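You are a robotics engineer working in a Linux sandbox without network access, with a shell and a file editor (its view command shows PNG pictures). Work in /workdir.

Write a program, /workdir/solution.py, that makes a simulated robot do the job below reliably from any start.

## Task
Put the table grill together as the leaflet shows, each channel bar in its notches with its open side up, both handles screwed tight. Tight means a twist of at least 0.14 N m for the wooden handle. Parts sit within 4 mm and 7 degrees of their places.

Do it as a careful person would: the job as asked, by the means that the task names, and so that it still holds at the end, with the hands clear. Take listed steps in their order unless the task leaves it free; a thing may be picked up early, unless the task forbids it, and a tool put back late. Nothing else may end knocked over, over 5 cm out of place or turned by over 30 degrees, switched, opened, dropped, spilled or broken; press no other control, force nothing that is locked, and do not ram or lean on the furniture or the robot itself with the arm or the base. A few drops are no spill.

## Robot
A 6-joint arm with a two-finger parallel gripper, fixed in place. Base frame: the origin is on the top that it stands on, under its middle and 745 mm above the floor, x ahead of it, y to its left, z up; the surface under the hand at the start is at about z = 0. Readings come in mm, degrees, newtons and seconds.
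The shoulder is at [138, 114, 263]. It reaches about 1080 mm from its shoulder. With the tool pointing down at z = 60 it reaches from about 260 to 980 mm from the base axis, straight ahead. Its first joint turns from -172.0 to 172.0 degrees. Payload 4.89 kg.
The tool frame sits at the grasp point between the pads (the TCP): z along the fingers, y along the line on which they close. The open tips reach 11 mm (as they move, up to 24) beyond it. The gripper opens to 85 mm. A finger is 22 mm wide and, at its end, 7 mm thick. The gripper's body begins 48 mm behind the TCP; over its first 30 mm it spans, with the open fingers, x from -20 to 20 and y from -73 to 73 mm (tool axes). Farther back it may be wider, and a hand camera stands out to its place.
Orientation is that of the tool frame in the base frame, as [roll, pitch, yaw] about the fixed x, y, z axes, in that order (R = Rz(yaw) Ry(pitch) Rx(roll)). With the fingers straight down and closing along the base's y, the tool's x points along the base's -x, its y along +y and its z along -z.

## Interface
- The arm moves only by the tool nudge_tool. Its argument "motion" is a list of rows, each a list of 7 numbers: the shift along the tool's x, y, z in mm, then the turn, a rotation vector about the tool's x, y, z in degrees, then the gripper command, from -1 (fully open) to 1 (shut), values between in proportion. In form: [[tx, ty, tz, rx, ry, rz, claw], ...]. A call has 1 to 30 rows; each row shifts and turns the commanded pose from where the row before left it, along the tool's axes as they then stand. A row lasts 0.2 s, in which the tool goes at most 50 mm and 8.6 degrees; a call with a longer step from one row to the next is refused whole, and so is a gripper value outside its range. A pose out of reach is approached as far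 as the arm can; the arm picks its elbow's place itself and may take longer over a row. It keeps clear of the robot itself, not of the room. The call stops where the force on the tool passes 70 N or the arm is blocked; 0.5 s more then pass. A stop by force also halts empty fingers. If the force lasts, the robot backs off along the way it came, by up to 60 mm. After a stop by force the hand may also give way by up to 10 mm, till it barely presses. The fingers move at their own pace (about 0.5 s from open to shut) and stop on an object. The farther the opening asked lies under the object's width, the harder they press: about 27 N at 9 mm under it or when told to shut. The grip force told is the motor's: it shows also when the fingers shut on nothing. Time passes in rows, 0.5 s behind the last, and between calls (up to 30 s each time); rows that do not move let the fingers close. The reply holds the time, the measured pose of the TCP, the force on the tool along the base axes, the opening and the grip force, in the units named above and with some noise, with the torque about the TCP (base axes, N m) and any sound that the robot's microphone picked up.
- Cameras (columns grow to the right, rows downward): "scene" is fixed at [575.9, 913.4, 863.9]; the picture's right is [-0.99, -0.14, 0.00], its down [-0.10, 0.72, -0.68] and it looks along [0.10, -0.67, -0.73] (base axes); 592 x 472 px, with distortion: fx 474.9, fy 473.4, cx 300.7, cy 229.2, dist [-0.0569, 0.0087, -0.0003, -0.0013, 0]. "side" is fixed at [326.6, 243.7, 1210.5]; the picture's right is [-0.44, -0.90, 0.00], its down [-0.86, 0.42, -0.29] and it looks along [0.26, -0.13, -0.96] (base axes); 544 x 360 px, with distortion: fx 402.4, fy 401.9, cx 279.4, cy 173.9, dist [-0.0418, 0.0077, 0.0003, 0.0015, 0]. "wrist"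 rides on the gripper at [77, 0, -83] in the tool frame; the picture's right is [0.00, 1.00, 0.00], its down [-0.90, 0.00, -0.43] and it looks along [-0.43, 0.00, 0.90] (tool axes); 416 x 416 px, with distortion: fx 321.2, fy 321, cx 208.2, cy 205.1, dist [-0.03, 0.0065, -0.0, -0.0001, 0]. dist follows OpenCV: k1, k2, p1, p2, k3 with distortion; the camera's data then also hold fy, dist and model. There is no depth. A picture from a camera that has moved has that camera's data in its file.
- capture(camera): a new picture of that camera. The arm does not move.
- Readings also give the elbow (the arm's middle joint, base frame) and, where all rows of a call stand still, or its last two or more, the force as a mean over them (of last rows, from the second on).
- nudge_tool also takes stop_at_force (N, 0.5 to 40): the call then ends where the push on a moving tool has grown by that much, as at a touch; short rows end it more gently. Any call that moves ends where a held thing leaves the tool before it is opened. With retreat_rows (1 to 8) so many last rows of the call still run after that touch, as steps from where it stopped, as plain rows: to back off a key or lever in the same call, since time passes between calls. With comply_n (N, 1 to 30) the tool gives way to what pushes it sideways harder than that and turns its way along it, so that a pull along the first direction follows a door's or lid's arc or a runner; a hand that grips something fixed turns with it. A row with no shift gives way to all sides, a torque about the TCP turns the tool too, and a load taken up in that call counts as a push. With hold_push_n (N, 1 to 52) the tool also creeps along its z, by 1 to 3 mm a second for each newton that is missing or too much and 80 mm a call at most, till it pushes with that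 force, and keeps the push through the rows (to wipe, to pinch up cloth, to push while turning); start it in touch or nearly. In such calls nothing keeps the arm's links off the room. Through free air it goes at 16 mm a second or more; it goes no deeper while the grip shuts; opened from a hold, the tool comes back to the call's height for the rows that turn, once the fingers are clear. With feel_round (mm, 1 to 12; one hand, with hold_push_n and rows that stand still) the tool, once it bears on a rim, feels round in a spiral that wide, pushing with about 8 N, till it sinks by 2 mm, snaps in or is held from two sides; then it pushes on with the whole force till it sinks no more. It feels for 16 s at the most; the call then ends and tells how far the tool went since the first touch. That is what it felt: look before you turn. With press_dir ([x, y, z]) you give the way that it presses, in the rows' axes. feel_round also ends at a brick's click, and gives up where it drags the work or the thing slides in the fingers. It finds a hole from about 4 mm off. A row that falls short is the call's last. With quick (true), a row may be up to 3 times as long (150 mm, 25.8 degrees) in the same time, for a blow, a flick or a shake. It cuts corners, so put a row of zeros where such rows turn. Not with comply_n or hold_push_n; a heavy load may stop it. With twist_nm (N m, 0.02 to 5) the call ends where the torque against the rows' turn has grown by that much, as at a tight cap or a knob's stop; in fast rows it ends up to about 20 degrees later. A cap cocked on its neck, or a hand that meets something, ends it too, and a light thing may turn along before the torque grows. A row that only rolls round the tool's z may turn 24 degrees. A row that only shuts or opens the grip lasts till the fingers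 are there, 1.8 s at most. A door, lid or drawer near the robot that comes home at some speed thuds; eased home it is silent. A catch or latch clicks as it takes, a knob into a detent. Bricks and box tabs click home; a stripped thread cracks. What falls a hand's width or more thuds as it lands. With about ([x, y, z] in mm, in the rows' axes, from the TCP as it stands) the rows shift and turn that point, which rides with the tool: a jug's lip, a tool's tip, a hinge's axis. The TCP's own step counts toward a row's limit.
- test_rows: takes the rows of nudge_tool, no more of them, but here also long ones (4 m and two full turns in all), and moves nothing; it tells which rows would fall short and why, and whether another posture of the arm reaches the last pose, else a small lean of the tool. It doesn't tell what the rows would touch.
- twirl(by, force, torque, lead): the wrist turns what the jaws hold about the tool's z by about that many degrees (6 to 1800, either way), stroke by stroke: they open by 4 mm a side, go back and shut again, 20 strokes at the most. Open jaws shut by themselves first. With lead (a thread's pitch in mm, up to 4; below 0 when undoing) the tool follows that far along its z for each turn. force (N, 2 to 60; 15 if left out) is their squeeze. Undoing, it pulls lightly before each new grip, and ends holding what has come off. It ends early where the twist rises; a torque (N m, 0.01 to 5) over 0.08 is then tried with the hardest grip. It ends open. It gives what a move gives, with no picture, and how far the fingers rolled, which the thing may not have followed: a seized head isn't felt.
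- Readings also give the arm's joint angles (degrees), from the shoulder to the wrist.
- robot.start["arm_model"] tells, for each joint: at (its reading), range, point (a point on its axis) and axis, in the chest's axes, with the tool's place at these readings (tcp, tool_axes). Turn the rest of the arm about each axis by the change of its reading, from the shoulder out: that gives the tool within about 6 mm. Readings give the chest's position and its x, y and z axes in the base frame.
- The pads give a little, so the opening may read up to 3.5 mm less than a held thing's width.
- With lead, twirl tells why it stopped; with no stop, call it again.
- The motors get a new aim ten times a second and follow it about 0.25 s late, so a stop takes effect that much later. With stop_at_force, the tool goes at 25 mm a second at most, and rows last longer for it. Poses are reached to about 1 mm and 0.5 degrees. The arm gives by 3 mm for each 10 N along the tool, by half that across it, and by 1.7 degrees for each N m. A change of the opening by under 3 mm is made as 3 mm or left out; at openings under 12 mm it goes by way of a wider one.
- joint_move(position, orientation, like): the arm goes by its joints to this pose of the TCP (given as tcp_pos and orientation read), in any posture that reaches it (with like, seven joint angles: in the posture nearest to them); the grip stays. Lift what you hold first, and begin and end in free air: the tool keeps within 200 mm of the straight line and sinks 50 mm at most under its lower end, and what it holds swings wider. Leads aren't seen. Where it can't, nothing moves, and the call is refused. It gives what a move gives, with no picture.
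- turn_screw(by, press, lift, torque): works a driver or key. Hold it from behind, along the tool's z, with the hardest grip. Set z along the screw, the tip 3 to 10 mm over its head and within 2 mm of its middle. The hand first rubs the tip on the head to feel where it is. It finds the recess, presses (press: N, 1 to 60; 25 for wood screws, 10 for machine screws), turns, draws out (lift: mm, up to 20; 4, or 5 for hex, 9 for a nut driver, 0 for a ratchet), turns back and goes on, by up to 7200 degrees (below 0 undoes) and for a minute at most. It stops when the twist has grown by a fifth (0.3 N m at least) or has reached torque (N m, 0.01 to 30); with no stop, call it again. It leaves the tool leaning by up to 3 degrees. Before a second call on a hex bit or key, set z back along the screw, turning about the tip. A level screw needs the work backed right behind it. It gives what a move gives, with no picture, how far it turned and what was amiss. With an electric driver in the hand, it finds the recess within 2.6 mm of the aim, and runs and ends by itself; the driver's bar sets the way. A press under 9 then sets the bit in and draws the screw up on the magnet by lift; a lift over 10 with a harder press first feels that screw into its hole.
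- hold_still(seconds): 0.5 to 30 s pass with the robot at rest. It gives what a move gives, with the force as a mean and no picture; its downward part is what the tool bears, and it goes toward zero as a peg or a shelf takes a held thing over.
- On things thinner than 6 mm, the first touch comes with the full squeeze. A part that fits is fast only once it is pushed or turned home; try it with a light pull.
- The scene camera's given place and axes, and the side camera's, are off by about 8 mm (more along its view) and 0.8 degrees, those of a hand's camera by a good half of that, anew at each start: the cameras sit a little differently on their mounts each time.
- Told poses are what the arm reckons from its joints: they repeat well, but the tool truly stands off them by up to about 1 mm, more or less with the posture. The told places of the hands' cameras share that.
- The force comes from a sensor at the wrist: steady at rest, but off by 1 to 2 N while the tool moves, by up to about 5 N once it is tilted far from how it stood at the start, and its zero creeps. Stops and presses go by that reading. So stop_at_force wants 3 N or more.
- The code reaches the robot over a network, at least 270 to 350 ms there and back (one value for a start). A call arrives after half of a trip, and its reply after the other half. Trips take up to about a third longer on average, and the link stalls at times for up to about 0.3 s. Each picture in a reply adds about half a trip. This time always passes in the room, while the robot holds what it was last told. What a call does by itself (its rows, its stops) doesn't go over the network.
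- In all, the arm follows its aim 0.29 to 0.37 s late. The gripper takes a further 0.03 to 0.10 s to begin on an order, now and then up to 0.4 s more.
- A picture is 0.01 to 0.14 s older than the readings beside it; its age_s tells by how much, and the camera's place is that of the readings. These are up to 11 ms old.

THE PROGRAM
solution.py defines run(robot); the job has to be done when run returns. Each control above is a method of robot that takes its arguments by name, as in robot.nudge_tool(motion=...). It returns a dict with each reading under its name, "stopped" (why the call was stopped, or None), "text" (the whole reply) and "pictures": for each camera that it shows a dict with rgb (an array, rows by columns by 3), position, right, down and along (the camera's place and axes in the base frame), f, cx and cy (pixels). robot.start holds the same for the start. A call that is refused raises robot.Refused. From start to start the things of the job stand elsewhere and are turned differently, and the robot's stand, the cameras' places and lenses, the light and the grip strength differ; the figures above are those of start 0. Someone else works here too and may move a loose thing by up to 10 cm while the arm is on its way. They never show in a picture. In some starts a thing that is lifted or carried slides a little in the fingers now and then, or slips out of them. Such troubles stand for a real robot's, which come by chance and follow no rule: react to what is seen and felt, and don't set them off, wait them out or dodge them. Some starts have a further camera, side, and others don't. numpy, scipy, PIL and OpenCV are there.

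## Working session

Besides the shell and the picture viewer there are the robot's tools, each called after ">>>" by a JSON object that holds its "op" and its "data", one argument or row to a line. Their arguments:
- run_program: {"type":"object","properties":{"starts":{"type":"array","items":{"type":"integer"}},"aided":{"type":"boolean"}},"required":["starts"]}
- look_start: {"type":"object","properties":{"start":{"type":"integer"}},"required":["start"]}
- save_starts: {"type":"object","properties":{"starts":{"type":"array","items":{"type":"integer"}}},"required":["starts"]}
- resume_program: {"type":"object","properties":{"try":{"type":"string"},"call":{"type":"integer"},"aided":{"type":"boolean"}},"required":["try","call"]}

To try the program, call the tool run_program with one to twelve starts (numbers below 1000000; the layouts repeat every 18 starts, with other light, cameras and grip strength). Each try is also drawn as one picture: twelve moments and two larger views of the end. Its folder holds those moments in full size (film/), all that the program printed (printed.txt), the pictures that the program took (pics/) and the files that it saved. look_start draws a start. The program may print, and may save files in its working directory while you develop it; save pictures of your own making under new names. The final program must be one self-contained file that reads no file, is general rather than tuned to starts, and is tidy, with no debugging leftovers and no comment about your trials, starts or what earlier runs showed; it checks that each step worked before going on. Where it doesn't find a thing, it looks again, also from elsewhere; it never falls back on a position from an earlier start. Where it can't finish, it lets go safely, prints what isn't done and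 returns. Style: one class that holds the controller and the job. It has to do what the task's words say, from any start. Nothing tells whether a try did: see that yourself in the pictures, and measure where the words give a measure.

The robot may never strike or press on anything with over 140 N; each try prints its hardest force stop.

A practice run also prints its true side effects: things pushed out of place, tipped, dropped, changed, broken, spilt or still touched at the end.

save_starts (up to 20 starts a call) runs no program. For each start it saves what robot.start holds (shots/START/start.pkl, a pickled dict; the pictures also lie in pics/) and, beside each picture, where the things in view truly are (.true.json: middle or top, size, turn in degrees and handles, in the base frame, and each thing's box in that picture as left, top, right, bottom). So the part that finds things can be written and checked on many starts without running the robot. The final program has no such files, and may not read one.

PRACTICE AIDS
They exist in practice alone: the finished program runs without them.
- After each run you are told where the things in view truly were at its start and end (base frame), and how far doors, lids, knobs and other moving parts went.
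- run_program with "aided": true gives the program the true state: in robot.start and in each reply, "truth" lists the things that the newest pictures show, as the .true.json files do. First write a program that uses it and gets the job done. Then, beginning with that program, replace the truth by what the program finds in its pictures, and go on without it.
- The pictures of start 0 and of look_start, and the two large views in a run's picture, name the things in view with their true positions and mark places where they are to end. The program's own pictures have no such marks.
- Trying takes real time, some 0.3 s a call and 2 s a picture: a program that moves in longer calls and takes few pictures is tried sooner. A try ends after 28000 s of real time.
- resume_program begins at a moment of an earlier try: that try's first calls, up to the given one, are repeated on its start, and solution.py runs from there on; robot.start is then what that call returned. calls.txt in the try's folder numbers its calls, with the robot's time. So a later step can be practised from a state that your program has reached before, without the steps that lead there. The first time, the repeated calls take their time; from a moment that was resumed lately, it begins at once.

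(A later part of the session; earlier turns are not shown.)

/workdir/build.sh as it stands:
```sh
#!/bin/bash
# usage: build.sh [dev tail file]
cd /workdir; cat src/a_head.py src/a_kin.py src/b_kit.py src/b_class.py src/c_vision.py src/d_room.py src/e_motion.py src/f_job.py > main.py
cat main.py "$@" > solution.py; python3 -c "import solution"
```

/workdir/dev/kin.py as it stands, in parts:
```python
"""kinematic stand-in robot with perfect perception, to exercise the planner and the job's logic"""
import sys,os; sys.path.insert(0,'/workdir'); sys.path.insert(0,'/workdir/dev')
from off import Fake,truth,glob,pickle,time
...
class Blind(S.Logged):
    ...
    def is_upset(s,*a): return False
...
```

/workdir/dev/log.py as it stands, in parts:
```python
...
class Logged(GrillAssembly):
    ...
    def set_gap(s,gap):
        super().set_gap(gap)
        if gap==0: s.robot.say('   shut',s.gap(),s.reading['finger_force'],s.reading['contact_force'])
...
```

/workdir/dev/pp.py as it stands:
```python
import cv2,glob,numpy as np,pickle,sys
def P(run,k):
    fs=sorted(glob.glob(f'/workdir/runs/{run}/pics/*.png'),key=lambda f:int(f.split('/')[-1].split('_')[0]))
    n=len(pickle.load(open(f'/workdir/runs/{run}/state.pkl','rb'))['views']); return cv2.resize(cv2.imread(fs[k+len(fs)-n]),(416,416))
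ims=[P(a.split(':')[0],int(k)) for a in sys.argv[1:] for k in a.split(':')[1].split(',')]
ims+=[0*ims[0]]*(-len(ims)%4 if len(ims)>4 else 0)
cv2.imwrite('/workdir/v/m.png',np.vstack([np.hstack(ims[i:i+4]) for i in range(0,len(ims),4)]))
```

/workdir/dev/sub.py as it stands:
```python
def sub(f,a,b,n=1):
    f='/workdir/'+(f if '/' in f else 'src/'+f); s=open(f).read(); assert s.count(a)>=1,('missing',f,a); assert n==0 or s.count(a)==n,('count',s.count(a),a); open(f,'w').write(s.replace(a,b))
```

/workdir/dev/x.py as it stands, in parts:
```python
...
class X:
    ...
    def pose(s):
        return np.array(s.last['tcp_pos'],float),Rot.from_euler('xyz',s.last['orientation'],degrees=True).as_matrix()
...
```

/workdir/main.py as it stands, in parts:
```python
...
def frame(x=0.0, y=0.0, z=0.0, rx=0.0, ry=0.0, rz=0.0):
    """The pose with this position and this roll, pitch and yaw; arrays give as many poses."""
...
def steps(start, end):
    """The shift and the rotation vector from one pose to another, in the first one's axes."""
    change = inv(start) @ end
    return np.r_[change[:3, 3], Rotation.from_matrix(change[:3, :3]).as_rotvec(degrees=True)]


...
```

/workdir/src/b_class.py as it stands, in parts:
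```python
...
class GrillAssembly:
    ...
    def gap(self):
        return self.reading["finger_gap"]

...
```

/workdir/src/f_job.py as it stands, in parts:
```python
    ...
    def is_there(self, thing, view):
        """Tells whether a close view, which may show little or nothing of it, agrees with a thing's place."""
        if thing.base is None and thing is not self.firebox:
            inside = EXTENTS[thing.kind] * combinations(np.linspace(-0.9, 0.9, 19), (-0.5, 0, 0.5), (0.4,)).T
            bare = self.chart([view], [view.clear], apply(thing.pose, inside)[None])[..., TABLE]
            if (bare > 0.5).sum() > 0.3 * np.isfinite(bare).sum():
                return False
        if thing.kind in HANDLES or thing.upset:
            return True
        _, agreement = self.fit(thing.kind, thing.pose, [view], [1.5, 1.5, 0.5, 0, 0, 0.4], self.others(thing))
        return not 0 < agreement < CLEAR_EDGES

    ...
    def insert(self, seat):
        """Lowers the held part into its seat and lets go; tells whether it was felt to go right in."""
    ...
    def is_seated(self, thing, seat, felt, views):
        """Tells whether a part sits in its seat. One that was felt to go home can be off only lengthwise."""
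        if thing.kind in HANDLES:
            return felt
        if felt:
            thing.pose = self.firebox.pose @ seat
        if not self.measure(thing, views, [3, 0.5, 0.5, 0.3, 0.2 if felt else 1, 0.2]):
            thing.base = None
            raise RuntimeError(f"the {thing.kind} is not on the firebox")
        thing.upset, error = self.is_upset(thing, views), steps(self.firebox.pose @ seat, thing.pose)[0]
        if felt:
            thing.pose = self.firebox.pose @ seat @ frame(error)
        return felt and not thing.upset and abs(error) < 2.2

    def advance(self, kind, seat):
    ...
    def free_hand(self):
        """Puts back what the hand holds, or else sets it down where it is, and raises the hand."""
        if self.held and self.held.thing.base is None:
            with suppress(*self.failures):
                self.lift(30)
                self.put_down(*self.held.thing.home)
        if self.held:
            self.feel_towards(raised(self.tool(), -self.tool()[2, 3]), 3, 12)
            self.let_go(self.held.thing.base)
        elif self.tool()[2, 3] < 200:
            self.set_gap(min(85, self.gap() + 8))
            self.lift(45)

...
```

>>> {"op": "run_program", "data": {
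  "starts": [58,60,63,67,62,64],
  "aided": true
}}

```text
start 58: the program ran to its end; ended at 2692 s after 1623 calls; force stops 0; side effects: none; picture: runs/029_start58/film.png
truly, at the start (base frame, mm): table grill firebox middle [550.0, -280.0, 51.0], turned -180.0 degrees; ember pan middle [81.0, -362.0, 21.0], turned -50.0 degrees; grease gutter middle [605.0, -2.0, 9.0], turned 133.0 degrees; notched rail middle [314.0, -319.0, 26.0], turned -93.0 degrees; notched rail middle [272.0, -317.0, 26.0], turned -93.0 degrees; wind shield middle [230.0, -315.0, 49.0], turned -93.0 degrees; channel bar middle [895.0, -215.0, 8.0], turned -90.0 degrees; channel bar middle [638.0, -501.0, 8.0], turned -177.0 degrees; channel bar middle [882.0, -285.0, 8.0], turned 88.0 degrees; channel bar middle [825.0, 4.0, 8.0], turned 163.0 degrees; channel bar middle [934.0, -342.0, 8.0], turned 82.0 degrees; channel bar middle [758.0, -509.0, 8.0], turned 94.0 degrees; channel bar middle [925.0, -416.0, 8.0], turned -92.0 degrees; channel bar middle [954.0, -549.0, 8.0], turned -167.0 degrees; wooden handle middle [745.0, -106.0, 14.0], turned -97.0 degrees; wooden handle middle [426.0, -30.0, 14.0], turned 37.0 degrees
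truly, at the end (base frame, mm): table grill firebox middle [550.0, -280.0, 51.0], turned 180.0 degrees; ember pan middle [551.0, -293.0, 61.0], turned 0.0 degrees; grease gutter middle [551.0, -196.0, 77.0], turned 179.0 degrees; notched rail middle [549.0, -340.0, 92.0], turned 0.0 degrees; notched rail middle [550.0, -244.0, 87.0], turned 0.0 degrees; wind shield middle [549.0, -373.0, 116.0], turned 0.0 degrees; channel bar middle [598.0, -280.0, 104.0], turned -1.0 degrees; channel bar middle [437.0, -278.0, 104.0], turned 0.0 degrees; channel bar middle [534.0, -279.0, 104.0], turned 179.0 degrees; channel bar middle [630.0, -278.0, 104.0], turned -1.0 degrees; channel bar middle [502.0, -280.0, 104.0], turned -1.0 degrees; channel bar middle [565.0, -279.0, 104.0], turned 0.0 degrees; channel bar middle [470.0, -278.0, 104.0], turned 179.0 degrees; channel bar middle [662.0, -279.0, 104.0], turned -1.0 degrees; wooden handle middle [745.0, -106.0, 14.0], turned -97.0 degrees; wooden handle middle [426.0, -30.0, 14.0], turned 37.0 degrees
hield: something holds it down
bar 1: it slipped out of the fingers
bar 4: it slipped out of the fingers
['Su8', 'Su8', '7', 'Su7', 'S7', 'Su7', 'SSu8', 'Su8']
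VERDICT OK 0 worst 2.3

start 60: the program ran to its end; ended at 2062 s after 1243 calls; force stops 0; side effects: none; picture: runs/029_start60/film.png
truly, at the start (base frame, mm): table grill firebox middle [497.0, -320.0, 51.0], turned 179.0 degrees; ember pan middle [33.0, -347.0, 21.0], turned -90.0 degrees; grease gutter middle [481.0, -164.0, 9.0], turned -180.0 degrees; notched rail middle [259.0, -399.0, 26.0], turned -94.0 degrees; notched rail middle [218.0, -396.0, 26.0], turned -94.0 degrees; wind shield middle [176.0, -393.0, 49.0], turned -94.0 degrees; channel bar middle [806.0, -274.0, 8.0], turned 118.0 degrees; channel bar middle [788.0, -114.0, 8.0], turned 109.0 degrees; channel bar middle [721.0, -671.0, 8.0], turned -71.0 degrees; channel bar middle [938.0, -247.0, 8.0], turned -166.0 degrees; channel bar middle [886.0, -396.0, 8.0], turned -101.0 degrees; channel bar middle [805.0, -446.0, 8.0], turned 91.0 degrees; channel bar middle [568.0, -551.0, 8.0], turned 23.0 degrees; channel bar middle [710.0, -553.0, 8.0], turned -74.0 degrees; wooden handle middle [753.0, -379.0, 14.0], turned -76.0 degrees; wooden handle middle [441.0, -77.0, 14.0], turned 130.0 degrees
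truly, at the end (base frame, mm): table grill firebox middle [497.0, -320.0, 51.0], turned 179.0 degrees; ember pan middle [497.0, -334.0, 61.0], turned 0.0 degrees; grease gutter middle [499.0, -237.0, 77.0], turned -1.0 degrees; notched rail middle [497.0, -380.0, 92.0], turned -1.0 degrees; notched rail middle [497.0, -285.0, 87.0], turned -1.0 degrees; wind shield middle [497.0, -414.0, 116.0], turned -1.0 degrees; channel bar middle [546.0, -320.0, 104.0], turned 0.0 degrees; channel bar middle [610.0, -320.0, 104.0], turned 180.0 degrees; channel bar middle [721.0, -671.0, 8.0], turned -71.0 degrees; channel bar middle [938.0, -247.0, 8.0], turned -166.0 degrees; channel bar middle [886.0, -396.0, 8.0], turned -101.0 degrees; channel bar middle [660.0, -40.0, 8.0], turned -90.0 degrees; channel bar middle [578.0, -321.0, 104.0], turned 0.0 degrees; channel bar middle [514.0, -320.0, 104.0], turned 180.0 degrees; wooden handle middle [753.0, -379.0, 14.0], turned -76.0 degrees; wooden handle middle [441.0, -77.0, 14.0], turned 130.0 degrees
bar 5: the fingers met something
bar 5: the fingers met something
['Su8', 'Su8', 'Su8', 'S8', 'Su8']
VERDICT ['channel bar 5 [-33.   0.   0.] t3', 'channel bar 6 [-65.   0.   0.] t3', 'channel bar 7 [-97.   0.   0.] t3', 'channel bar 8 [-129.    0.    0.] t3'] 4 worst 1.9

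start 63: the program ran to its end; ended at 2839 s after 1846 calls; force stops 0; side effects: tg bar is still touched; tg bar was dropped, not set down; tg bar was dropped, not set down; tg bar was dropped, not set down; picture: runs/029_start63/film.png
truly, at the start (base frame, mm): table grill firebox middle [400.0, -330.0, 51.0], turned -180.0 degrees; ember pan middle [-63.0, -356.0, 21.0], turned -68.0 degrees; grease gutter middle [494.0, -43.0, 9.0], turned -9.0 degrees; notched rail middle [172.0, -393.0, 26.0], turned -90.0 degrees; notched rail middle [130.0, -394.0, 26.0], turned -90.0 degrees; wind shield middle [88.0, -394.0, 49.0], turned -90.0 degrees; channel bar middle [846.0, -151.0, 8.0], turned 170.0 degrees; channel bar middle [724.0, -264.0, 8.0], turned -70.0 degrees; channel bar middle [732.0, -332.0, 8.0], turned -87.0 degrees; channel bar middle [755.0, -390.0, 8.0], turned -80.0 degrees; channel bar middle [745.0, -441.0, 8.0], turned -90.0 degrees; channel bar middle [757.0, -485.0, 8.0], turned -89.0 degrees; channel bar middle [744.0, -647.0, 8.0], turned 158.0 degrees; channel bar middle [495.0, -630.0, 8.0], turned 124.0 degrees; wooden handle middle [309.0, -165.0, 14.0], turned -98.0 degrees; wooden handle middle [426.0, -134.0, 14.0], turned 98.0 degrees
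truly, at the end (base frame, mm): table grill firebox middle [400.0, -330.0, 51.0], turned -180.0 degrees; ember pan middle [401.0, -345.0, 61.0], turned 0.0 degrees; grease gutter middle [401.0, -248.0, 77.0], turned 0.0 degrees; notched rail middle [401.0, -390.0, 92.0], turned 0.0 degrees; notched rail middle [401.0, -295.0, 87.0], turned 0.0 degrees; wind shield middle [400.0, -424.0, 116.0], turned 0.0 degrees; channel bar middle [385.0, -330.0, 104.0], turned 180.0 degrees; channel bar middle [514.0, -328.0, 104.0], turned -180.0 degrees; channel bar middle [481.0, -325.0, 104.0], turned -180.0 degrees; channel bar middle [621.0, -41.0, 85.0], turned 90.0 degrees; channel bar middle [353.0, -330.0, 104.0], turned -180.0 degrees; channel bar middle [417.0, -329.0, 104.0], turned 0.0 degrees; channel bar middle [549.0, -312.0, 255.0], turned 63.0 degrees; channel bar middle [450.0, -330.0, 104.0], turned 0.0 degrees; wooden handle middle [309.0, -165.0, 14.0], turned -98.0 degrees; wooden handle middle [426.0, -134.0, 14.0], turned 98.0 degrees
part of the table was not seen: no place to look from
bar 2: the fingers did not shut on it
bar 2: the fingers did not shut on it
bar 4: the bar is not where it was
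bar 7: the fingers did not shut on it
bar 7: none is in sight
bar 7: none is in sight
bar 7: none is in sight
bar 7: none is in sight
bar 7: none is in sight
bar 7: none is in sight
['S8', 'Su8', 'S8', 'Su8', 'S7', 'S7', 'Su7']
VERDICT ['channel bar 2 [-1. -5.  0.] t3', 'channel bar 7 [-33.   0.   0.] t3', 'channel bar 8 [-65.   0.   0.] t3'] 3 worst 2.6

start 67: the program ran to its end; ended at 3153 s after 1983 calls; force stops 0; side effects: none; picture: runs/029_start67/film.png
truly, at the start (base frame, mm): table grill firebox middle [444.0, -351.0, 51.0], turned -180.0 degrees; ember pan middle [-8.0, -344.0, 21.0], turned -74.0 degrees; grease gutter middle [359.0, -183.0, 9.0], turned -173.0 degrees; notched rail middle [207.0, -414.0, 26.0], turned -97.0 degrees; notched rail middle [165.0, -409.0, 26.0], turned -97.0 degrees; wind shield middle [124.0, -404.0, 49.0], turned -97.0 degrees; channel bar middle [825.0, -316.0, 8.0], turned 122.0 degrees; channel bar middle [668.0, -120.0, 8.0], turned 57.0 degrees; channel bar middle [684.0, -289.0, 8.0], turned 14.0 degrees; channel bar middle [884.0, -521.0, 8.0], turned -78.0 degrees; channel bar middle [740.0, -445.0, 8.0], turned -107.0 degrees; channel bar middle [695.0, -710.0, 8.0], turned -130.0 degrees; channel bar middle [576.0, -553.0, 8.0], turned 88.0 degrees; channel bar middle [833.0, -589.0, 8.0], turned -81.0 degrees; wooden handle middle [486.0, -98.0, 14.0], turned 101.0 degrees; wooden handle middle [376.0, -20.0, 14.0], turned 73.0 degrees
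truly, at the end (base frame, mm): table grill firebox middle [444.0, -351.0, 51.0], turned -180.0 degrees; ember pan middle [443.0, -366.0, 61.0], turned 0.0 degrees; grease gutter middle [443.0, -268.0, 77.0], turned 0.0 degrees; notched rail middle [444.0, -411.0, 92.0], turned 0.0 degrees; notched rail middle [444.0, -316.0, 87.0], turned 0.0 degrees; wind shield middle [444.0, -445.0, 116.0], turned 0.0 degrees; channel bar middle [396.0, -353.0, 104.0], turned -180.0 degrees; channel bar middle [556.0, -349.0, 104.0], turned 1.0 degrees; channel bar middle [524.0, -350.0, 104.0], turned -180.0 degrees; channel bar middle [364.0, -350.0, 104.0], turned 0.0 degrees; channel bar middle [428.0, -352.0, 104.0], turned 0.0 degrees; channel bar middle [460.0, -350.0, 104.0], turned 0.0 degrees; channel bar middle [492.0, -350.0, 104.0], turned -180.0 degrees; channel bar middle [214.0, -379.0, 28.0], turned 19.0 degrees; wooden handle middle [486.0, -98.0, 14.0], turned 101.0 degrees; wooden handle middle [376.0, -20.0, 14.0], turned 73.0 degrees
bar 4: the fingers did not shut on it
bar 4: it does not go in
bar 4: it does not go in
bar 8: none is in sight
bar 8: none is in sight
bar 8: none is in sight
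bar 8: none is in sight
bar 8: none is in sight
bar 8: none is in sight
bar 8: none is in sight
['Su8', 'Su8', 'S8', 'Su8', 'SSu8', 'Su8', '7', 'min() iterable argum']
VERDICT ['channel bar 8 [-32.  -1.   0.] t3'] 1 worst 2.4

start 62: the program ran to its end; ended at 5452 s after 3316 calls; force stops 0; side effects: none; picture: runs/029_start62/film.png
truly, at the start (base frame, mm): table grill firebox middle [602.0, 90.0, 51.0], turned -134.0 degrees; ember pan middle [249.0, -207.0, 21.0], turned -44.0 degrees; grease gutter middle [293.0, 129.0, 9.0], turned -107.0 degrees; notched rail middle [456.0, -89.0, 26.0], turned -46.0 degrees; notched rail middle [426.0, -118.0, 26.0], turned -46.0 degrees; wind shield middle [396.0, -147.0, 49.0], turned -46.0 degrees; channel bar middle [794.0, 529.0, 8.0], turned 106.0 degrees; channel bar middle [520.0, 291.0, 8.0], turned 143.0 degrees; channel bar middle [873.0, 379.0, 8.0], turned -44.0 degrees; channel bar middle [805.0, 416.0, 8.0], turned -43.0 degrees; channel bar middle [908.0, 244.0, 8.0], turned -54.0 degrees; channel bar middle [720.0, -10.0, 8.0], turned -38.0 degrees; channel bar middle [921.0, 128.0, 8.0], turned 133.0 degrees; channel bar middle [948.0, 52.0, 8.0], turned -51.0 degrees; wooden handle middle [594.0, 450.0, 14.0], turned -131.0 degrees; wooden handle middle [439.0, 379.0, 14.0], turned 138.0 degrees
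truly, at the end (base frame, mm): table grill firebox middle [602.0, 90.0, 51.0], turned -134.0 degrees; ember pan middle [612.0, 79.0, 61.0], turned 46.0 degrees; grease gutter middle [542.0, 150.0, 77.0], turned 46.0 degrees; notched rail middle [644.0, 48.0, 92.0], turned 46.0 degrees; notched rail middle [578.0, 116.0, 87.0], turned 46.0 degrees; wind shield middle [668.0, 24.0, 116.0], turned 46.0 degrees; channel bar middle [677.0, 175.0, 105.0], turned -137.0 degrees; channel bar middle [634.0, 127.0, 104.0], turned -136.0 degrees; channel bar middle [546.0, 35.0, 104.0], turned 44.0 degrees; channel bar middle [612.0, 103.0, 104.0], turned -136.0 degrees; channel bar middle [591.0, 79.0, 104.0], turned 44.0 degrees; channel bar middle [657.0, 149.0, 104.0], turned -136.0 degrees; channel bar middle [524.0, 11.0, 104.0], turned -136.0 degrees; channel bar middle [567.0, 57.0, 105.0], turned 46.0 degrees; wooden handle middle [594.0, 450.0, 14.0], turned -131.0 degrees; wooden handle middle [439.0, 379.0, 14.0], turned 138.0 degrees
r pan: something holds it down
r pan: it slipped out of the fingers
r pan: it slipped out of the fingers
utter: it slipped out of the fingers
bar 1: the fingers did not shut on it
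bar 1: it does not go in
bar 1: it does not go in
bar 1: it does not go in
bar 2: the fingers met something
bar 4: the fingers met something
bar 5: the fingers did not shut on it
bar 5: it does not go in
bar 5: it does not go in
bar 5: it does not go in
bar 6: it does not go in
bar 7: the fingers did not shut on it
bar 7: it does not go in
bar 7: the fingers did not shut on it
bar 7: the fingers met something
bar 7: none is in sight
bar 7: it does not go in
['Su8', 'SS8', 'Su8', 'Su8', 'Su8', '7', 'SSuu8', 'min() iterable argum']
VERDICT ['channel bar 1 [-1. -5.  1.] t22', 'channel bar 6 [ 0. -2.  1.] t25'] 2 worst 2.4

start 64: the program ran to its end; ended at 2158 s after 1242 calls; force stops 0; side effects: none; picture: runs/029_start64/film.png
truly, at the start (base frame, mm): table grill firebox middle [550.0, -280.0, 51.0], turned -180.0 degrees; ember pan middle [114.0, -316.0, 21.0], turned -103.0 degrees; grease gutter middle [553.0, -13.0, 9.0], turned 46.0 degrees; notched rail middle [318.0, -331.0, 26.0], turned -91.0 degrees; notched rail middle [276.0, -330.0, 26.0], turned -91.0 degrees; wind shield middle [234.0, -329.0, 49.0], turned -91.0 degrees; channel bar middle [834.0, -70.0, 8.0], turned 155.0 degrees; channel bar middle [861.0, -258.0, 8.0], turned -90.0 degrees; channel bar middle [853.0, -310.0, 8.0], turned 95.0 degrees; channel bar middle [858.0, -420.0, 8.0], turned -156.0 degrees; channel bar middle [974.0, -160.0, 8.0], turned -60.0 degrees; channel bar middle [708.0, -445.0, 8.0], turned -87.0 degrees; channel bar middle [942.0, -556.0, 8.0], turned 81.0 degrees; channel bar middle [664.0, -598.0, 8.0], turned -39.0 degrees; wooden handle middle [967.0, -393.0, 14.0], turned -139.0 degrees; wooden handle middle [386.0, -37.0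, 14.0], turned 161.0 degrees
truly, at the end (base frame, mm): table grill firebox middle [550.0, -280.0, 51.0], turned -180.0 degrees; ember pan middle [550.0, -296.0, 61.0], turned -1.0 degrees; grease gutter middle [550.0, -198.0, 77.0], turned -180.0 degrees; notched rail middle [549.0, -340.0, 92.0], turned 0.0 degrees; notched rail middle [551.0, -245.0, 87.0], turned 0.0 degrees; wind shield middle [551.0, -374.0, 116.0], turned 0.0 degrees; channel bar middle [833.0, -72.0, 8.0], turned 155.0 degrees; channel bar middle [862.0, -257.0, 8.0], turned -90.0 degrees; channel bar middle [852.0, -310.0, 8.0], turned 94.0 degrees; channel bar middle [858.0, -420.0, 8.0], turned -156.0 degrees; channel bar middle [974.0, -160.0, 8.0], turned -60.0 degrees; channel bar middle [708.0, -445.0, 8.0], turned -87.0 degrees; channel bar middle [660.0, -265.0, 93.0], turned 172.0 degrees; channel bar middle [664.0, -598.0, 8.0], turned -39.0 degrees; wooden handle middle [967.0, -393.0, 14.0], turned -139.0 degrees; wooden handle middle [386.0, -37.0, 14.0], turned 161.0 degrees
bar 1: it does not go in
bar 1: it does not go in
bar 1: it does not go in
bar 1: it does not go in
bar 1: it does not go in
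bar 1: it does not go in
bar 1: it does not go in
['7']
VERDICT ['channel bar 1 [  2. -15. -11.] t29', 'channel bar 2 [-30. -15. -11.] t29', 'channel bar 3 [-62. -15. -11.] t29', 'channel bar 4 [-94. -15. -11.] t29'] 8 worst 1.1
```

```bash
cd /workdir; tail -22 runs/029_start62/log.txt | cut -c1-200; echo; grep -nE "stray|DROPPED|!!" runs/029_start64/log.txt | cut -c1-170 | head -12; echo; grep -nE "stray|DROPPED|!!" runs/029_start60/log.txt | cut -c1-170 | tail -12
```

```text
[3285 5400s p616]    fit firebox 1 q=0.45 moved [ 1.3  0.6 -0.1  0.   0.  -0. ] ERR [ 0.9  0.3 -0.6] -0.7 tilt 0
[3285 5400s p616]    held bar ERR [-0.4  0.1  0.8] -0.5 tilt 3 fb ERR [-0.4 -0.3 -0.5] -0.7 tilt 0
[3287 5408s p616]    nudge_tool ['stop_at_force=4'] row 8: PUSH [539.4, -5.3, 139.5] F [1.8, 0.8, -0.6] [-0.15, 0.25, -0.06] gap 16.8   
[3288 5409s p616]    nudge_tool ['stop_at_force=9'] row 4: PUSH [539.6, -5.7, 139.0] F [1.3, 1.2, -2.1] [-0.19, 0.22, 0.04] gap 16.8   
[3288 5409s p616]    lowered bar [ 0.4 -0.2  5.7 -0.2  0.1  0.2]
[3297 5427s p616]    nudge_tool ['stop_at_force=4'] row 22: PUSH [521.9, 12.9, 136.1] F [1.5, 1.4, 0.6] [-0.22, 0.24, -0.01] gap 7.9   
[3298 5430s p616]    touched top -0.2 ERR [  0.5 -33.3  -0.3] 1.5 tilt 3
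[3307 5440s p618]    fit firebox 2 q=0.45 moved [ 0.  -0.1  0.   0.   0.   0.1] ERR [-0.4 -0.4 -0.5] -0.6 tilt 0
[3307 5440s p618]    fit bar 2 q=0.43 moved [ 0.1 -0.4  0.1 -0.  -0.  -0.1] ERR [-0.7 -0.9  0.1] 1.3 tilt 3
[3307 5440s p618] REVIEW
[3315 5450s p620]    fit firebox 2 q=0.50 moved [ 0.  -0.1  0.   0.   0.  -0.1] ERR [-0.4 -0.5 -0.5] -0.7 tilt 0
[3315 5450s p620]    fit bar 2 q=0.42 moved [ 1.8 -3.4  0.4  0.2  0.  -0. ] ERR [-3.7 -2.7 -0.8] 2.3 tilt 22
[3315 5450s p620]    fit bar 2 q=0.48 moved [ 0.  -0.  -0.1 -0.  -0.1 -0.4] ERR [-1.5  0.2 -0.2] 1.0 tilt 3
[3315 5450s p620]    fit bar 2 q=0.49 moved [-0.5  0.5 -0.1 -0.   0.1 -0.6] ERR [ 1.9  0.1 -0.3] 0.7 tilt 3
[3315 5450s p620]    fit bar 2 q=0.51 moved [-2.   0.5 -0.2 -0.   0.  -0.9] ERR [-0.8  0.6 -0.2] 0.4 tilt 3
[3315 5450s p620]    fit bar 2 q=0.54 moved [-1.  -0.6 -0.3  0.   0.  -0.9] ERR [-0.2 -0.5 -0.2] 0.4 tilt 3
[3315 5450s p620]    fit bar 2 q=0.35 moved [ 3.1  0.4  0.1 -0.   0.  -0.1] ERR [ 2.3 -0.1 -1. ] -0.7 tilt 25
[3315 5450s p620]  -> is_seated False
[3315 5450s p620]    fit bar 2 q=0.51 moved [ 0.2  1.2 -0.5 -0.1 -0.  -0.5] ERR [ 0.5  0.1 -0.5] 0.9 tilt 3
[3315 5450s p620]    fit bar 2 q=0.43 moved [ 1.   0.2 -0.1 -0.  -0.  -0.1] ERR [ 0.  -0.4 -0. ] 1.2 tilt 3
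[3316 5450s p621] VERDICT ['channel bar 1 [-1. -5.  1.] t22', 'channel bar 6 [ 0. -2.  1.] t25'] 2.4433433484929354
[3316 5450s p621] END cpu 640

143:[284 477s p47] DROPPED [-108.8   -9.7  196.7   -9.2    8.5   93.7]
164:[352 564s p63]   stray 0.23 [-103.   -2.  103.   -2.   -5.   71.]
165:[352 564s p63]   TRUE stray [-109.  -15.   93.] tilt 30 []
195:[398 669s p69] !! insert RuntimeError('it does not go in')
196:[398 669s p69] !! advance RuntimeError('it does not go in')
220:[478 790s p85]   stray 0.26 [-115.  -42.  100.   -6.    2.   80.]
221:[478 790s p85]   TRUE stray [-109.  -15.   93.] tilt 29 []
250:[524 896s p91] !! insert RuntimeError('it does not go in')
251:[524 896s p91] !! advance RuntimeError('it does not go in')
275:[604 1016s p107]   stray 0.25 [ 20. -86.  92.  27.   0.   0.]
276:[604 1016s p107]   TRUE stray [-109.  -14.   93.] tilt 29 []
305:[649 1116s p113] !! insert RuntimeError('it does not go in')

333:[777 1235s p136]   TRUE stray [-16.  -8. 104.] tilt 3 [(array([-0.5,  0.7, -1.1]), False)]
353:[827 1328s p142] DROPPED [ 21.2   3.2 206.8 -19.8  20.5  86.3]
370:[893 1404s p158]   stray 0.51 [ 15.   6. 105. -30. -35.  85.]
371:[893 1404s p158]   TRUE stray [ 17.   4. 107.] tilt 42 [(array([-1.7, -1.4,  1.7]), np.True_)]
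377:[901 1441s p159] !! pick RuntimeError('the fingers met something')
378:[901 1441s p159] !! advance RuntimeError('the fingers met something')
395:[968 1521s p175]   stray 0.5 [ 15.   8. 105.  39.  35.  86.]
396:[968 1521s p175]   TRUE stray [ 17.   4. 107.] tilt 42 [(array([-3.9, -1.6,  2.4]), np.True_)]
401:[975 1548s p176] !! pick RuntimeError('the fingers met something')
402:[975 1548s p176] !! advance RuntimeError('the fingers met something')
419:[1042 1630s p192]   stray 0.55 [ 15.   5. 108.  39.  34.  86.]
420:[1042 1630s p192]   TRUE stray [ 16.   4. 107.] tilt 42 [(array([-1.2, -1.5, -0.5]), np.True_)]
```

```bash
cd /workdir && grep -nE "stray|DROPPED|!!|UPSET" runs/029_start63/log.txt | cut -c1-190 | head -60
```

```text
156:[296 484s p49] DROPPED [-120.     5.3  200.3  -12.2   10.2   99.6]
177:[362 557s p65]   stray 0.48 [-80.  -0. 106.   3.  -1.  88.]
179:[362 557s p65]   TRUE stray [-81.   0. 104.] tilt 3 [(array([ 1. ,  0.9, -1.5]), False)]
200:[409 656s p71] DROPPED [-83.   -7.2 210.6   5.1  -7.7  67.4]
220:[477 737s p87]   stray 0.46 [-72. -14. 111.  33.  18.  72.]
221:[477 737s p87]   TRUE stray [-74. -13. 108.] tilt 35 [(array([ 0.2,  2.4, -2.8]), np.True_)]
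227:[486 776s p88] !! pick RuntimeError('the fingers did not shut on it')
228:[486 776s p88] !! advance RuntimeError('the fingers did not shut on it')
248:[555 858s p104]   stray 0.45 [-73. -20. 109.  35.  23.  71.]
249:[555 858s p104]   TRUE stray [-74. -15. 108.] tilt 39 [(array([ 4.5,  2.1, -0.9]), np.True_)]
261:[580 919s p106]  -> UPSET ERR [-2.6  0.  -2. ] 1.0 tilt 45
271:[608 977s p108] !! pick RuntimeError('the fingers did not shut on it')
272:[608 977s p108] !! advance RuntimeError('the fingers did not shut on it')
314:[725 1146s p131] DROPPED [-25.8 -49.3 203.9   2.4  -9.3  28.8]
333:[791 1222s p147]   stray 0.6 [-14. -54. 101.   8.  -4.  92.]
335:[791 1222s p147]   TRUE stray [-15. -55. 100.] tilt 7 [(array([ 0.8,  0.8, -0.1]), False)]
355:[839 1326s p153] DROPPED [ -5.8  -5.9 186.3  -0.7   0.7  89.9]
373:[906 1404s p169]   stray 0.4 [-26. -16. 112.  32.  20.  94.]
374:[906 1404s p169]   TRUE stray [-26. -15. 110.] tilt 141 [(array([ 1.5,  0.3, -2.1]), np.True_)]
388:[932 1464s p171]  -> UPSET 
399:[958 1517s p173] !! advance RuntimeError('the bar is not where it was')
417:[1025 1592s p189]   stray 0.24 [-57.  -8. 112.  14.   8.  90.]
418:[1025 1592s p189]   TRUE stray [-218. -292.   85.] tilt 90 []
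441:[1076 1702s p196] DROPPED [-20.1  31.  213.4  -2.    1.6 103.5]
457:[1142 1779s p212]   stray 0.5 [  1.   3. 120.  14.   6. 121.]
459:[1142 1779s p212]   stray 0.16 [  8.  12. 134.  24.  23. 119.]
460:[1142 1779s p212]   TRUE stray [ -2.   6. 119.] tilt 10 [(array([ 1.5,  1.8, -1.2]), False)]
461:[1142 1779s p212]   TRUE stray [-222. -288.   85.] tilt 90 [(array([-144.5,  340. ,  -17.5]), False)]
481:[1190 1879s p218] DROPPED [ 53.2   8.5 173.2 -13.6  12.6  93.8]
496:[1256 1954s p234]   stray 0.54 [ 48.   1. 106.   3.  -1.  89.]
498:[1256 1954s p234]   stray 0.2 [-57.  -7. 117.  12.   7.  90.]
499:[1256 1954s p234]   TRUE stray [-221. -289.   85.] tilt 90 [(array([-292.8,  266.3,   -2.8]), False)]
500:[1256 1954s p234]   TRUE stray [ 47.   2. 104.] tilt 3 [(array([1.4, 1.3, 0. ]), False)]
520:[1304 2061s p240] DROPPED [ 81.3  -0.4 203.2  10.4 -10.9  86.8]
534:[1370 2136s p256]   stray 0.44 [ 79.  -2. 106.  37.  32.  85.]
535:[1370 2136s p256]   stray 0.23 [ 69.  -4. 123. -13. -18.  88.]
536:[1370 2136s p256]   TRUE stray [-220. -289.   85.] tilt 90 [(array([-291.4,  296.3,   -7.7]), np.True_)]
537:[1370 2136s p256]   TRUE stray [ 79.   1. 107.] tilt 42 [(array([3.2, 0.1, 0.5]), np.True_)]
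544:[1379 2181s p257] !! pick RuntimeError('the fingers did not shut on it')
545:[1379 2181s p257] !! advance RuntimeError('the fingers did not shut on it')
559:[1446 2259s p273]   stray 0.13 [-55.  -5. 117.  -5.  -9.  88.]
560:[1446 2259s p273]   TRUE stray [-223. -288.   85.] tilt 90 []
561:[1446 2259s p273]   TRUE stray [105. -59. 254.] tilt 23 []
562:[1446 2259s p273]   TRUE stray [-150.  -18.  255.] tilt 23 []
563:[1446 2259s p273]   TRUE stray [-21. 137. 214.] tilt 47 []
564:[1446 2259s p273]   TRUE stray [-82. -44. 244.] tilt 16 []
565:[1446 2259s p273]   TRUE stray [-14. 150. 199.] tilt 37 []
567:[1446 2259s p273] !! advance RuntimeError('none is in sight')
581:[1513 2363s p289]   stray 0.21 [-56.  14. 123.  -6.  -8.  88.]
582:[1513 2363s p289]   TRUE stray [-222. -288.   85.] tilt 90 []
583:[1513 2363s p289]   TRUE stray [ 43. -48. 256.] tilt 23 []
584:[1513 2363s p289]   TRUE stray [-40. -43. 255.] tilt 23 []
585:[1513 2363s p289]   TRUE stray [   4. -116.  229.] tilt 44 []
586:[1513 2363s p289]   TRUE stray [-48. 119. 220.] tilt 46 []
587:[1513 2363s p289]   TRUE stray [-106.  133.  176.] tilt 49 []
589:[1513 2363s p289] !! advance RuntimeError('none is in sight')
603:[1579 2457s p305]   stray 0.15 [ 40. -34. 124.  -9. -11.  90.]
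604:[1579 2457s p305]   TRUE stray [-221. -289.   85.] tilt 90 []
605:[1579 2457s p305]   TRUE stray [ 34.  83. 241.] tilt 30 []
606:[1579 2457s p305]   TRUE stray [-183.  -39.  237.] tilt 34 []
```

```bash
cd /workdir && grep -h -B3 "!! pick RuntimeError('the fingers" runs/029_start*/log.txt | grep -E "shut |PUSH|!! pick" | cut -c1-150; python3 - <<'E'
import re,glob,numpy as np
Y=[];Q=[]
for f in glob.glob('/workdir/runs/027_*/log.txt')+glob.glob('/workdir/runs/021_*/log.txt'):
    for l in open(f):
        m=re.search(r'fit bar 2 q=([\d.]+) moved \[([^\]]*)\].*tilt (\d+)',l)
        if m and int(m[3])<6: Y.append(np.array(m[2].split(),float)); Q.append(float(m[1]))
Y=np.array(Y); print(len(Y),np.percentile(abs(Y),[50,95,99,100],axis=0).round(1),np.percentile(Q,[0,1,5,50]))
E
```

```text
[901 1441s p159]    nudge_tool ['stop_at_force=6'] row 13: PUSH [482.5, -324.5, 130.3] F [-0.8, 0.7, 1.0] [-0.06, -0.12, 0.01] gap 25.9   
[901 1441s p159] !! pick RuntimeError('the fingers met something')
[975 1548s p176]    nudge_tool ['stop_at_force=6'] row 13: PUSH [482.4, -326.4, 130.2] F [-0.5, 0.9, 0.4] [-0.15, -0.05, 0.01] gap 25.7   
[975 1548s p176] !! pick RuntimeError('the fingers met something')
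[594 910s p117]    shut 2.9 34.2 [0.5, -3.8, 11.7]
[594 910s p117] !! pick RuntimeError('the fingers did not shut on it')
[1172 1871s p223]    nudge_tool ['stop_at_force=6'] row 13: PUSH [704.4, 103.1, 143.6] F [1.5, 0.1, -0.4] [0.03, 0.14, 0.01] gap 26.4   
[1172 1871s p223] !! pick RuntimeError('the fingers met something')
[1515 2448s p287]    nudge_tool ['stop_at_force=6'] row 13: PUSH [569.3, 147.7, 123.7] F [-0.5, 1.7, 1.7] [-0.22, -0.01, 0.02] gap 25.6   
[1515 2448s p287] !! pick RuntimeError('the fingers met something')
[1777 2894s p331]    shut 3.1 34.5 [8.1, 4.2, 7.6]
[1777 2894s p331] !! pick RuntimeError('the fingers did not shut on it')
[2610 4293s p481]    shut 0.0 29.4 [0.5, 2.2, 0.3]
[2610 4293s p481] !! pick RuntimeError('the fingers did not shut on it')
[2810 4637s p519]    shut 3.1 34.2 [0.8, 1.2, 11.1]
[2810 4637s p519] !! pick RuntimeError('the fingers did not shut on it')
[2889 4756s p537]    nudge_tool ['stop_at_force=6'] row 13: PUSH [382.7, 239.5, 41.1] F [0.9, 1.2, -1.4] [-0.22, 0.16, -0.01] gap 31.9   
[2889 4756s p537] !! pick RuntimeError('the fingers met something')
[486 776s p88]    shut 3.9 37.8 [14.5, -3.7, 5.7]
[486 776s p88] !! pick RuntimeError('the fingers did not shut on it')
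[608 977s p108]    shut 2.8 37.0 [2.0, 0.5, 2.5]
[608 977s p108] !! pick RuntimeError('the fingers did not shut on it')
[1378 2180s p257]    nudge_tool ['stop_at_force=6'] row 13: PUSH [320.7, -325.7, 129.4] F [-0.3, 2.0, 0.9] [-0.27, -0.06, 0.02] gap 26.3   
[1379 2181s p257]    shut 3.6 37.3 [-17.9, 0.9, 4.7]
[1379 2181s p257] !! pick RuntimeError('the fingers did not shut on it')
[704 1133s p130]    nudge_tool ['stop_at_force=6'] row 13: PUSH [458.9, -335.9, 128.8] F [0.5, -0.2, 0.1] [0.04, 0.06, -0.01] gap 31.7   
[705 1134s p130]    shut 3.6 25.0 [16.6, 0.0, 2.4]
[705 1134s p130] !! pick RuntimeError('the fingers did not shut on it')
377 [[0.7 0.5 0.3 0.1 0.  0.1]
 [1.9 1.3 1.  0.1 0.1 0.3]
 [2.8 1.8 1.2 0.2 0.2 0.3]
 [3.8 2.1 1.4 0.2 0.5 0.4]] [0.35  0.38  0.418 0.55 ]
```

```bash
cd /workdir && python3 - <<'E'
import re,glob,numpy as np
for k in('pan','gutter','rail','shield'):
  Y=[];Q=[]
  for f in glob.glob('/workdir/runs/027_*/log.txt')+glob.glob('/workdir/runs/021_*/log.txt')+glob.glob('/workdir/runs/029_*/log.txt'):
    for l in open(f):
        m=re.search(r'fit '+k+r' 2 q=([\d.]+) moved \[([^\]]*)\]',l)
        if m: Y.append(np.array(m[2].split(),float)); Q.append(float(m[1]))
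  Y=np.array(Y); print(k,len(Y),np.percentile(abs(Y[:,:3]),[50,90,100],axis=0).round(1).tolist(),np.percentile(Q,[0,5,50]))
E
sed -n 386,400p runs/029_start63/log.txt | cut -c1-220; python3 dev/pp.py 029_start63:171,172,173 029_start64:59,60,61,62,63
```

```text
pan 30 [[1.0, 0.4, 0.3], [1.6, 0.9, 0.7], [2.5, 1.5, 1.1]] [0.35  0.389 0.49 ]
gutter 28 [[0.7, 0.4, 0.2], [1.7, 1.2, 0.5], [2.2, 7.9, 2.3]] [0.39   0.4235 0.47  ]
rail 58 [[0.6, 0.6, 0.1], [1.7, 3.5, 0.5], [2.8, 5.9, 0.9]] [0.3   0.354 0.45 ]
shield 29 [[0.5, 0.3, 0.2], [1.4, 0.7, 0.4], [2.5, 1.6, 0.6]] [0.41  0.468 0.63 ]
[927 1459s p170] FIND bar[619.9 -40.    0. ]
[932 1464s p171]    locate bar [0.98] 
[932 1464s p171]  -> UPSET 
[934 1464s p171]   plan bar 480 cost 0.8 x 19 z 28 tilt 52 mis [0. 0. 0.] open 32 q [-13.  61.  63.  72. 100.  -8.] [-26.  32. 139. 206.  74. -21.] 3.2s
[934 1464s p171] PICK bar[619.9 -35.    0. ]
[940 1478s p172]    shut 16.8 41.9 [2.4, -0.7, -0.3]
[941 1482s p172] PUT_DOWN
[947 1498s p172]    nudge_tool ['stop_at_force=4'] row 14: PUSH [600.9, -40.8, 102.7] F [-0.5, 3.4, 0.3] [-0.49, -0.11, -0.24] gap 16.8   
[947 1498s p172]    lowered bar [-1.9 -0.3 -0.1 -0.2 -0.1 -0.2]
[952 1504s p172]   plan bar 240 cost 0.8 x 12 z 30 tilt -30 mis [ 0. -0.  0.] open 32 q [-38.  41.  97.  91.  47.  32.] [-24.  41. 133. 202.  78. -21.] 0.6s
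[952 1504s p172] PICK bar[619.9 -32.   85. ]
[958 1517s p173]  -> is_there False
[958 1517s p173]  -> pick False
[958 1517s p173] !! advance RuntimeError('the bar is not where it was')
[958 1517s p173] FREE_HAND
```

View /workdir/v/m.png

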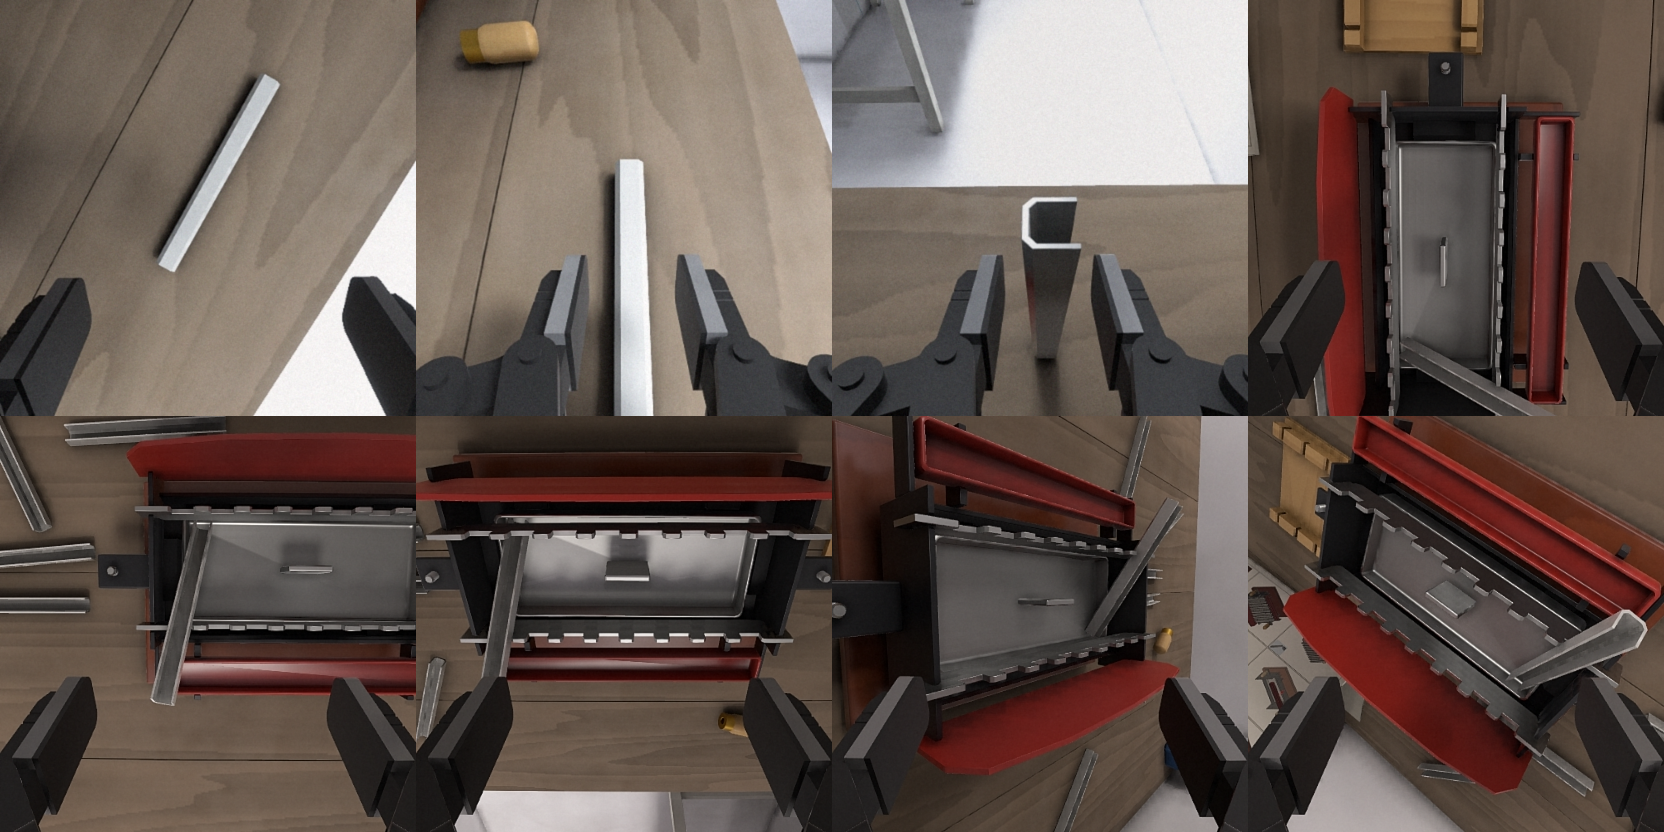

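```bash
cd /workdir && cat > /tmp/e1.py <<'E'
import sys; sys.path.insert(0,'/workdir/dev')
from sub import sub
sub('f_job.py','''        if thing.base is None and thing is not self.firebox:
            inside''','''        if thing.base is None and thing is not self.firebox and thing.pose[2, 2] > 0.5:  # a bar on end mirrors the table
            inside''')
sub('f_job.py','self.set_gap(min(85, self.gap() + 8))','self.set_gap(np.clip(self.gap() + 8, 26, 85))')
sub('f_job.py','''        thing.upset, error = self.is_upset(thing, views), steps(self.firebox.pose @ seat, thing.pose)[0]
        if felt:
            thing.pose = self.firebox.pose @ seat @ frame(error)
        return felt and not thing.upset and abs(error) < 2.2
''','''        along, across = steps(self.firebox.pose @ seat, thing.pose)[:2]
        thing.upset = self.is_upset(thing, views) or (felt and thing.kind == "bar" and abs(across) > 3)
        if felt and not thing.upset:
            thing.pose = self.firebox.pose @ seat @ frame(along)
        return felt and not thing.upset and abs(along) < 2.2
''')
E
python3 /tmp/e1.py && ./build.sh dev/log.py && rm -rf dev/src_030 && cp -r src dev/src_030 && (OMP_NUM_THREADS=1 timeout 560 python3 dev/kin.py 0-17 2>&1 | tail -20 | cut -c1-150)
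```

```text
0 sim 1191 calls 664 cpu 9 downs 4  0 []
1 sim 1154 calls 642 cpu 13 downs 3  0 []
2 sim 1152 calls 647 cpu 31 downs 3  0 []
3 sim 1147 calls 623 cpu 9 downs 2  0 []
4 sim 1151 calls 646 cpu 9 downs 3  0 []
5 sim 1104 calls 615 cpu 11 downs 2  0 []
6 sim 1132 calls 637 cpu 20 downs 3  0 []
7 sim 1121 calls 631 cpu 12 downs 3  0 []
8 sim 1141 calls 627 cpu 17 downs 2  0 []
9 sim 1128 calls 621 cpu 9 downs 2  0 []
10 sim 1218 calls 674 cpu 9 downs 4  0 []
11 sim 1145 calls 640 cpu 10 downs 3  1 [(21, 'limb3', 'mid', 41)]
12 sim 1170 calls 639 cpu 9 downs 3  0 []
13 sim 1110 calls 622 cpu 9 downs 2  0 []
14 sim 1169 calls 647 cpu 9 downs 3  0 []
15 sim 1173 calls 664 cpu 18 downs 3  0 []
16 sim 1143 calls 630 cpu 18 downs 2  0 []
17 sim 1139 calls 640 cpu 17 downs 3  6 [(18, 'hand', 'beg', 86), (18, 'hand', 'beg', 91), (18, 'hand', 'beg', 94)]
```

```bash
cd /workdir && ./build.sh && python3 -c "import solution" && python3 -m pyflakes solution.py 2>&1 | head; wc solution.py; awk 'length>130' solution.py | wc -l; md5sum solution.py; cp solution.py dev/solution_030.py
```

```text
python3.13: No module named pyflakes
 1273  8690 71572 solution.py
2
202ee67f0a5bc3e6595b37f7571d45d2  solution.py
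```

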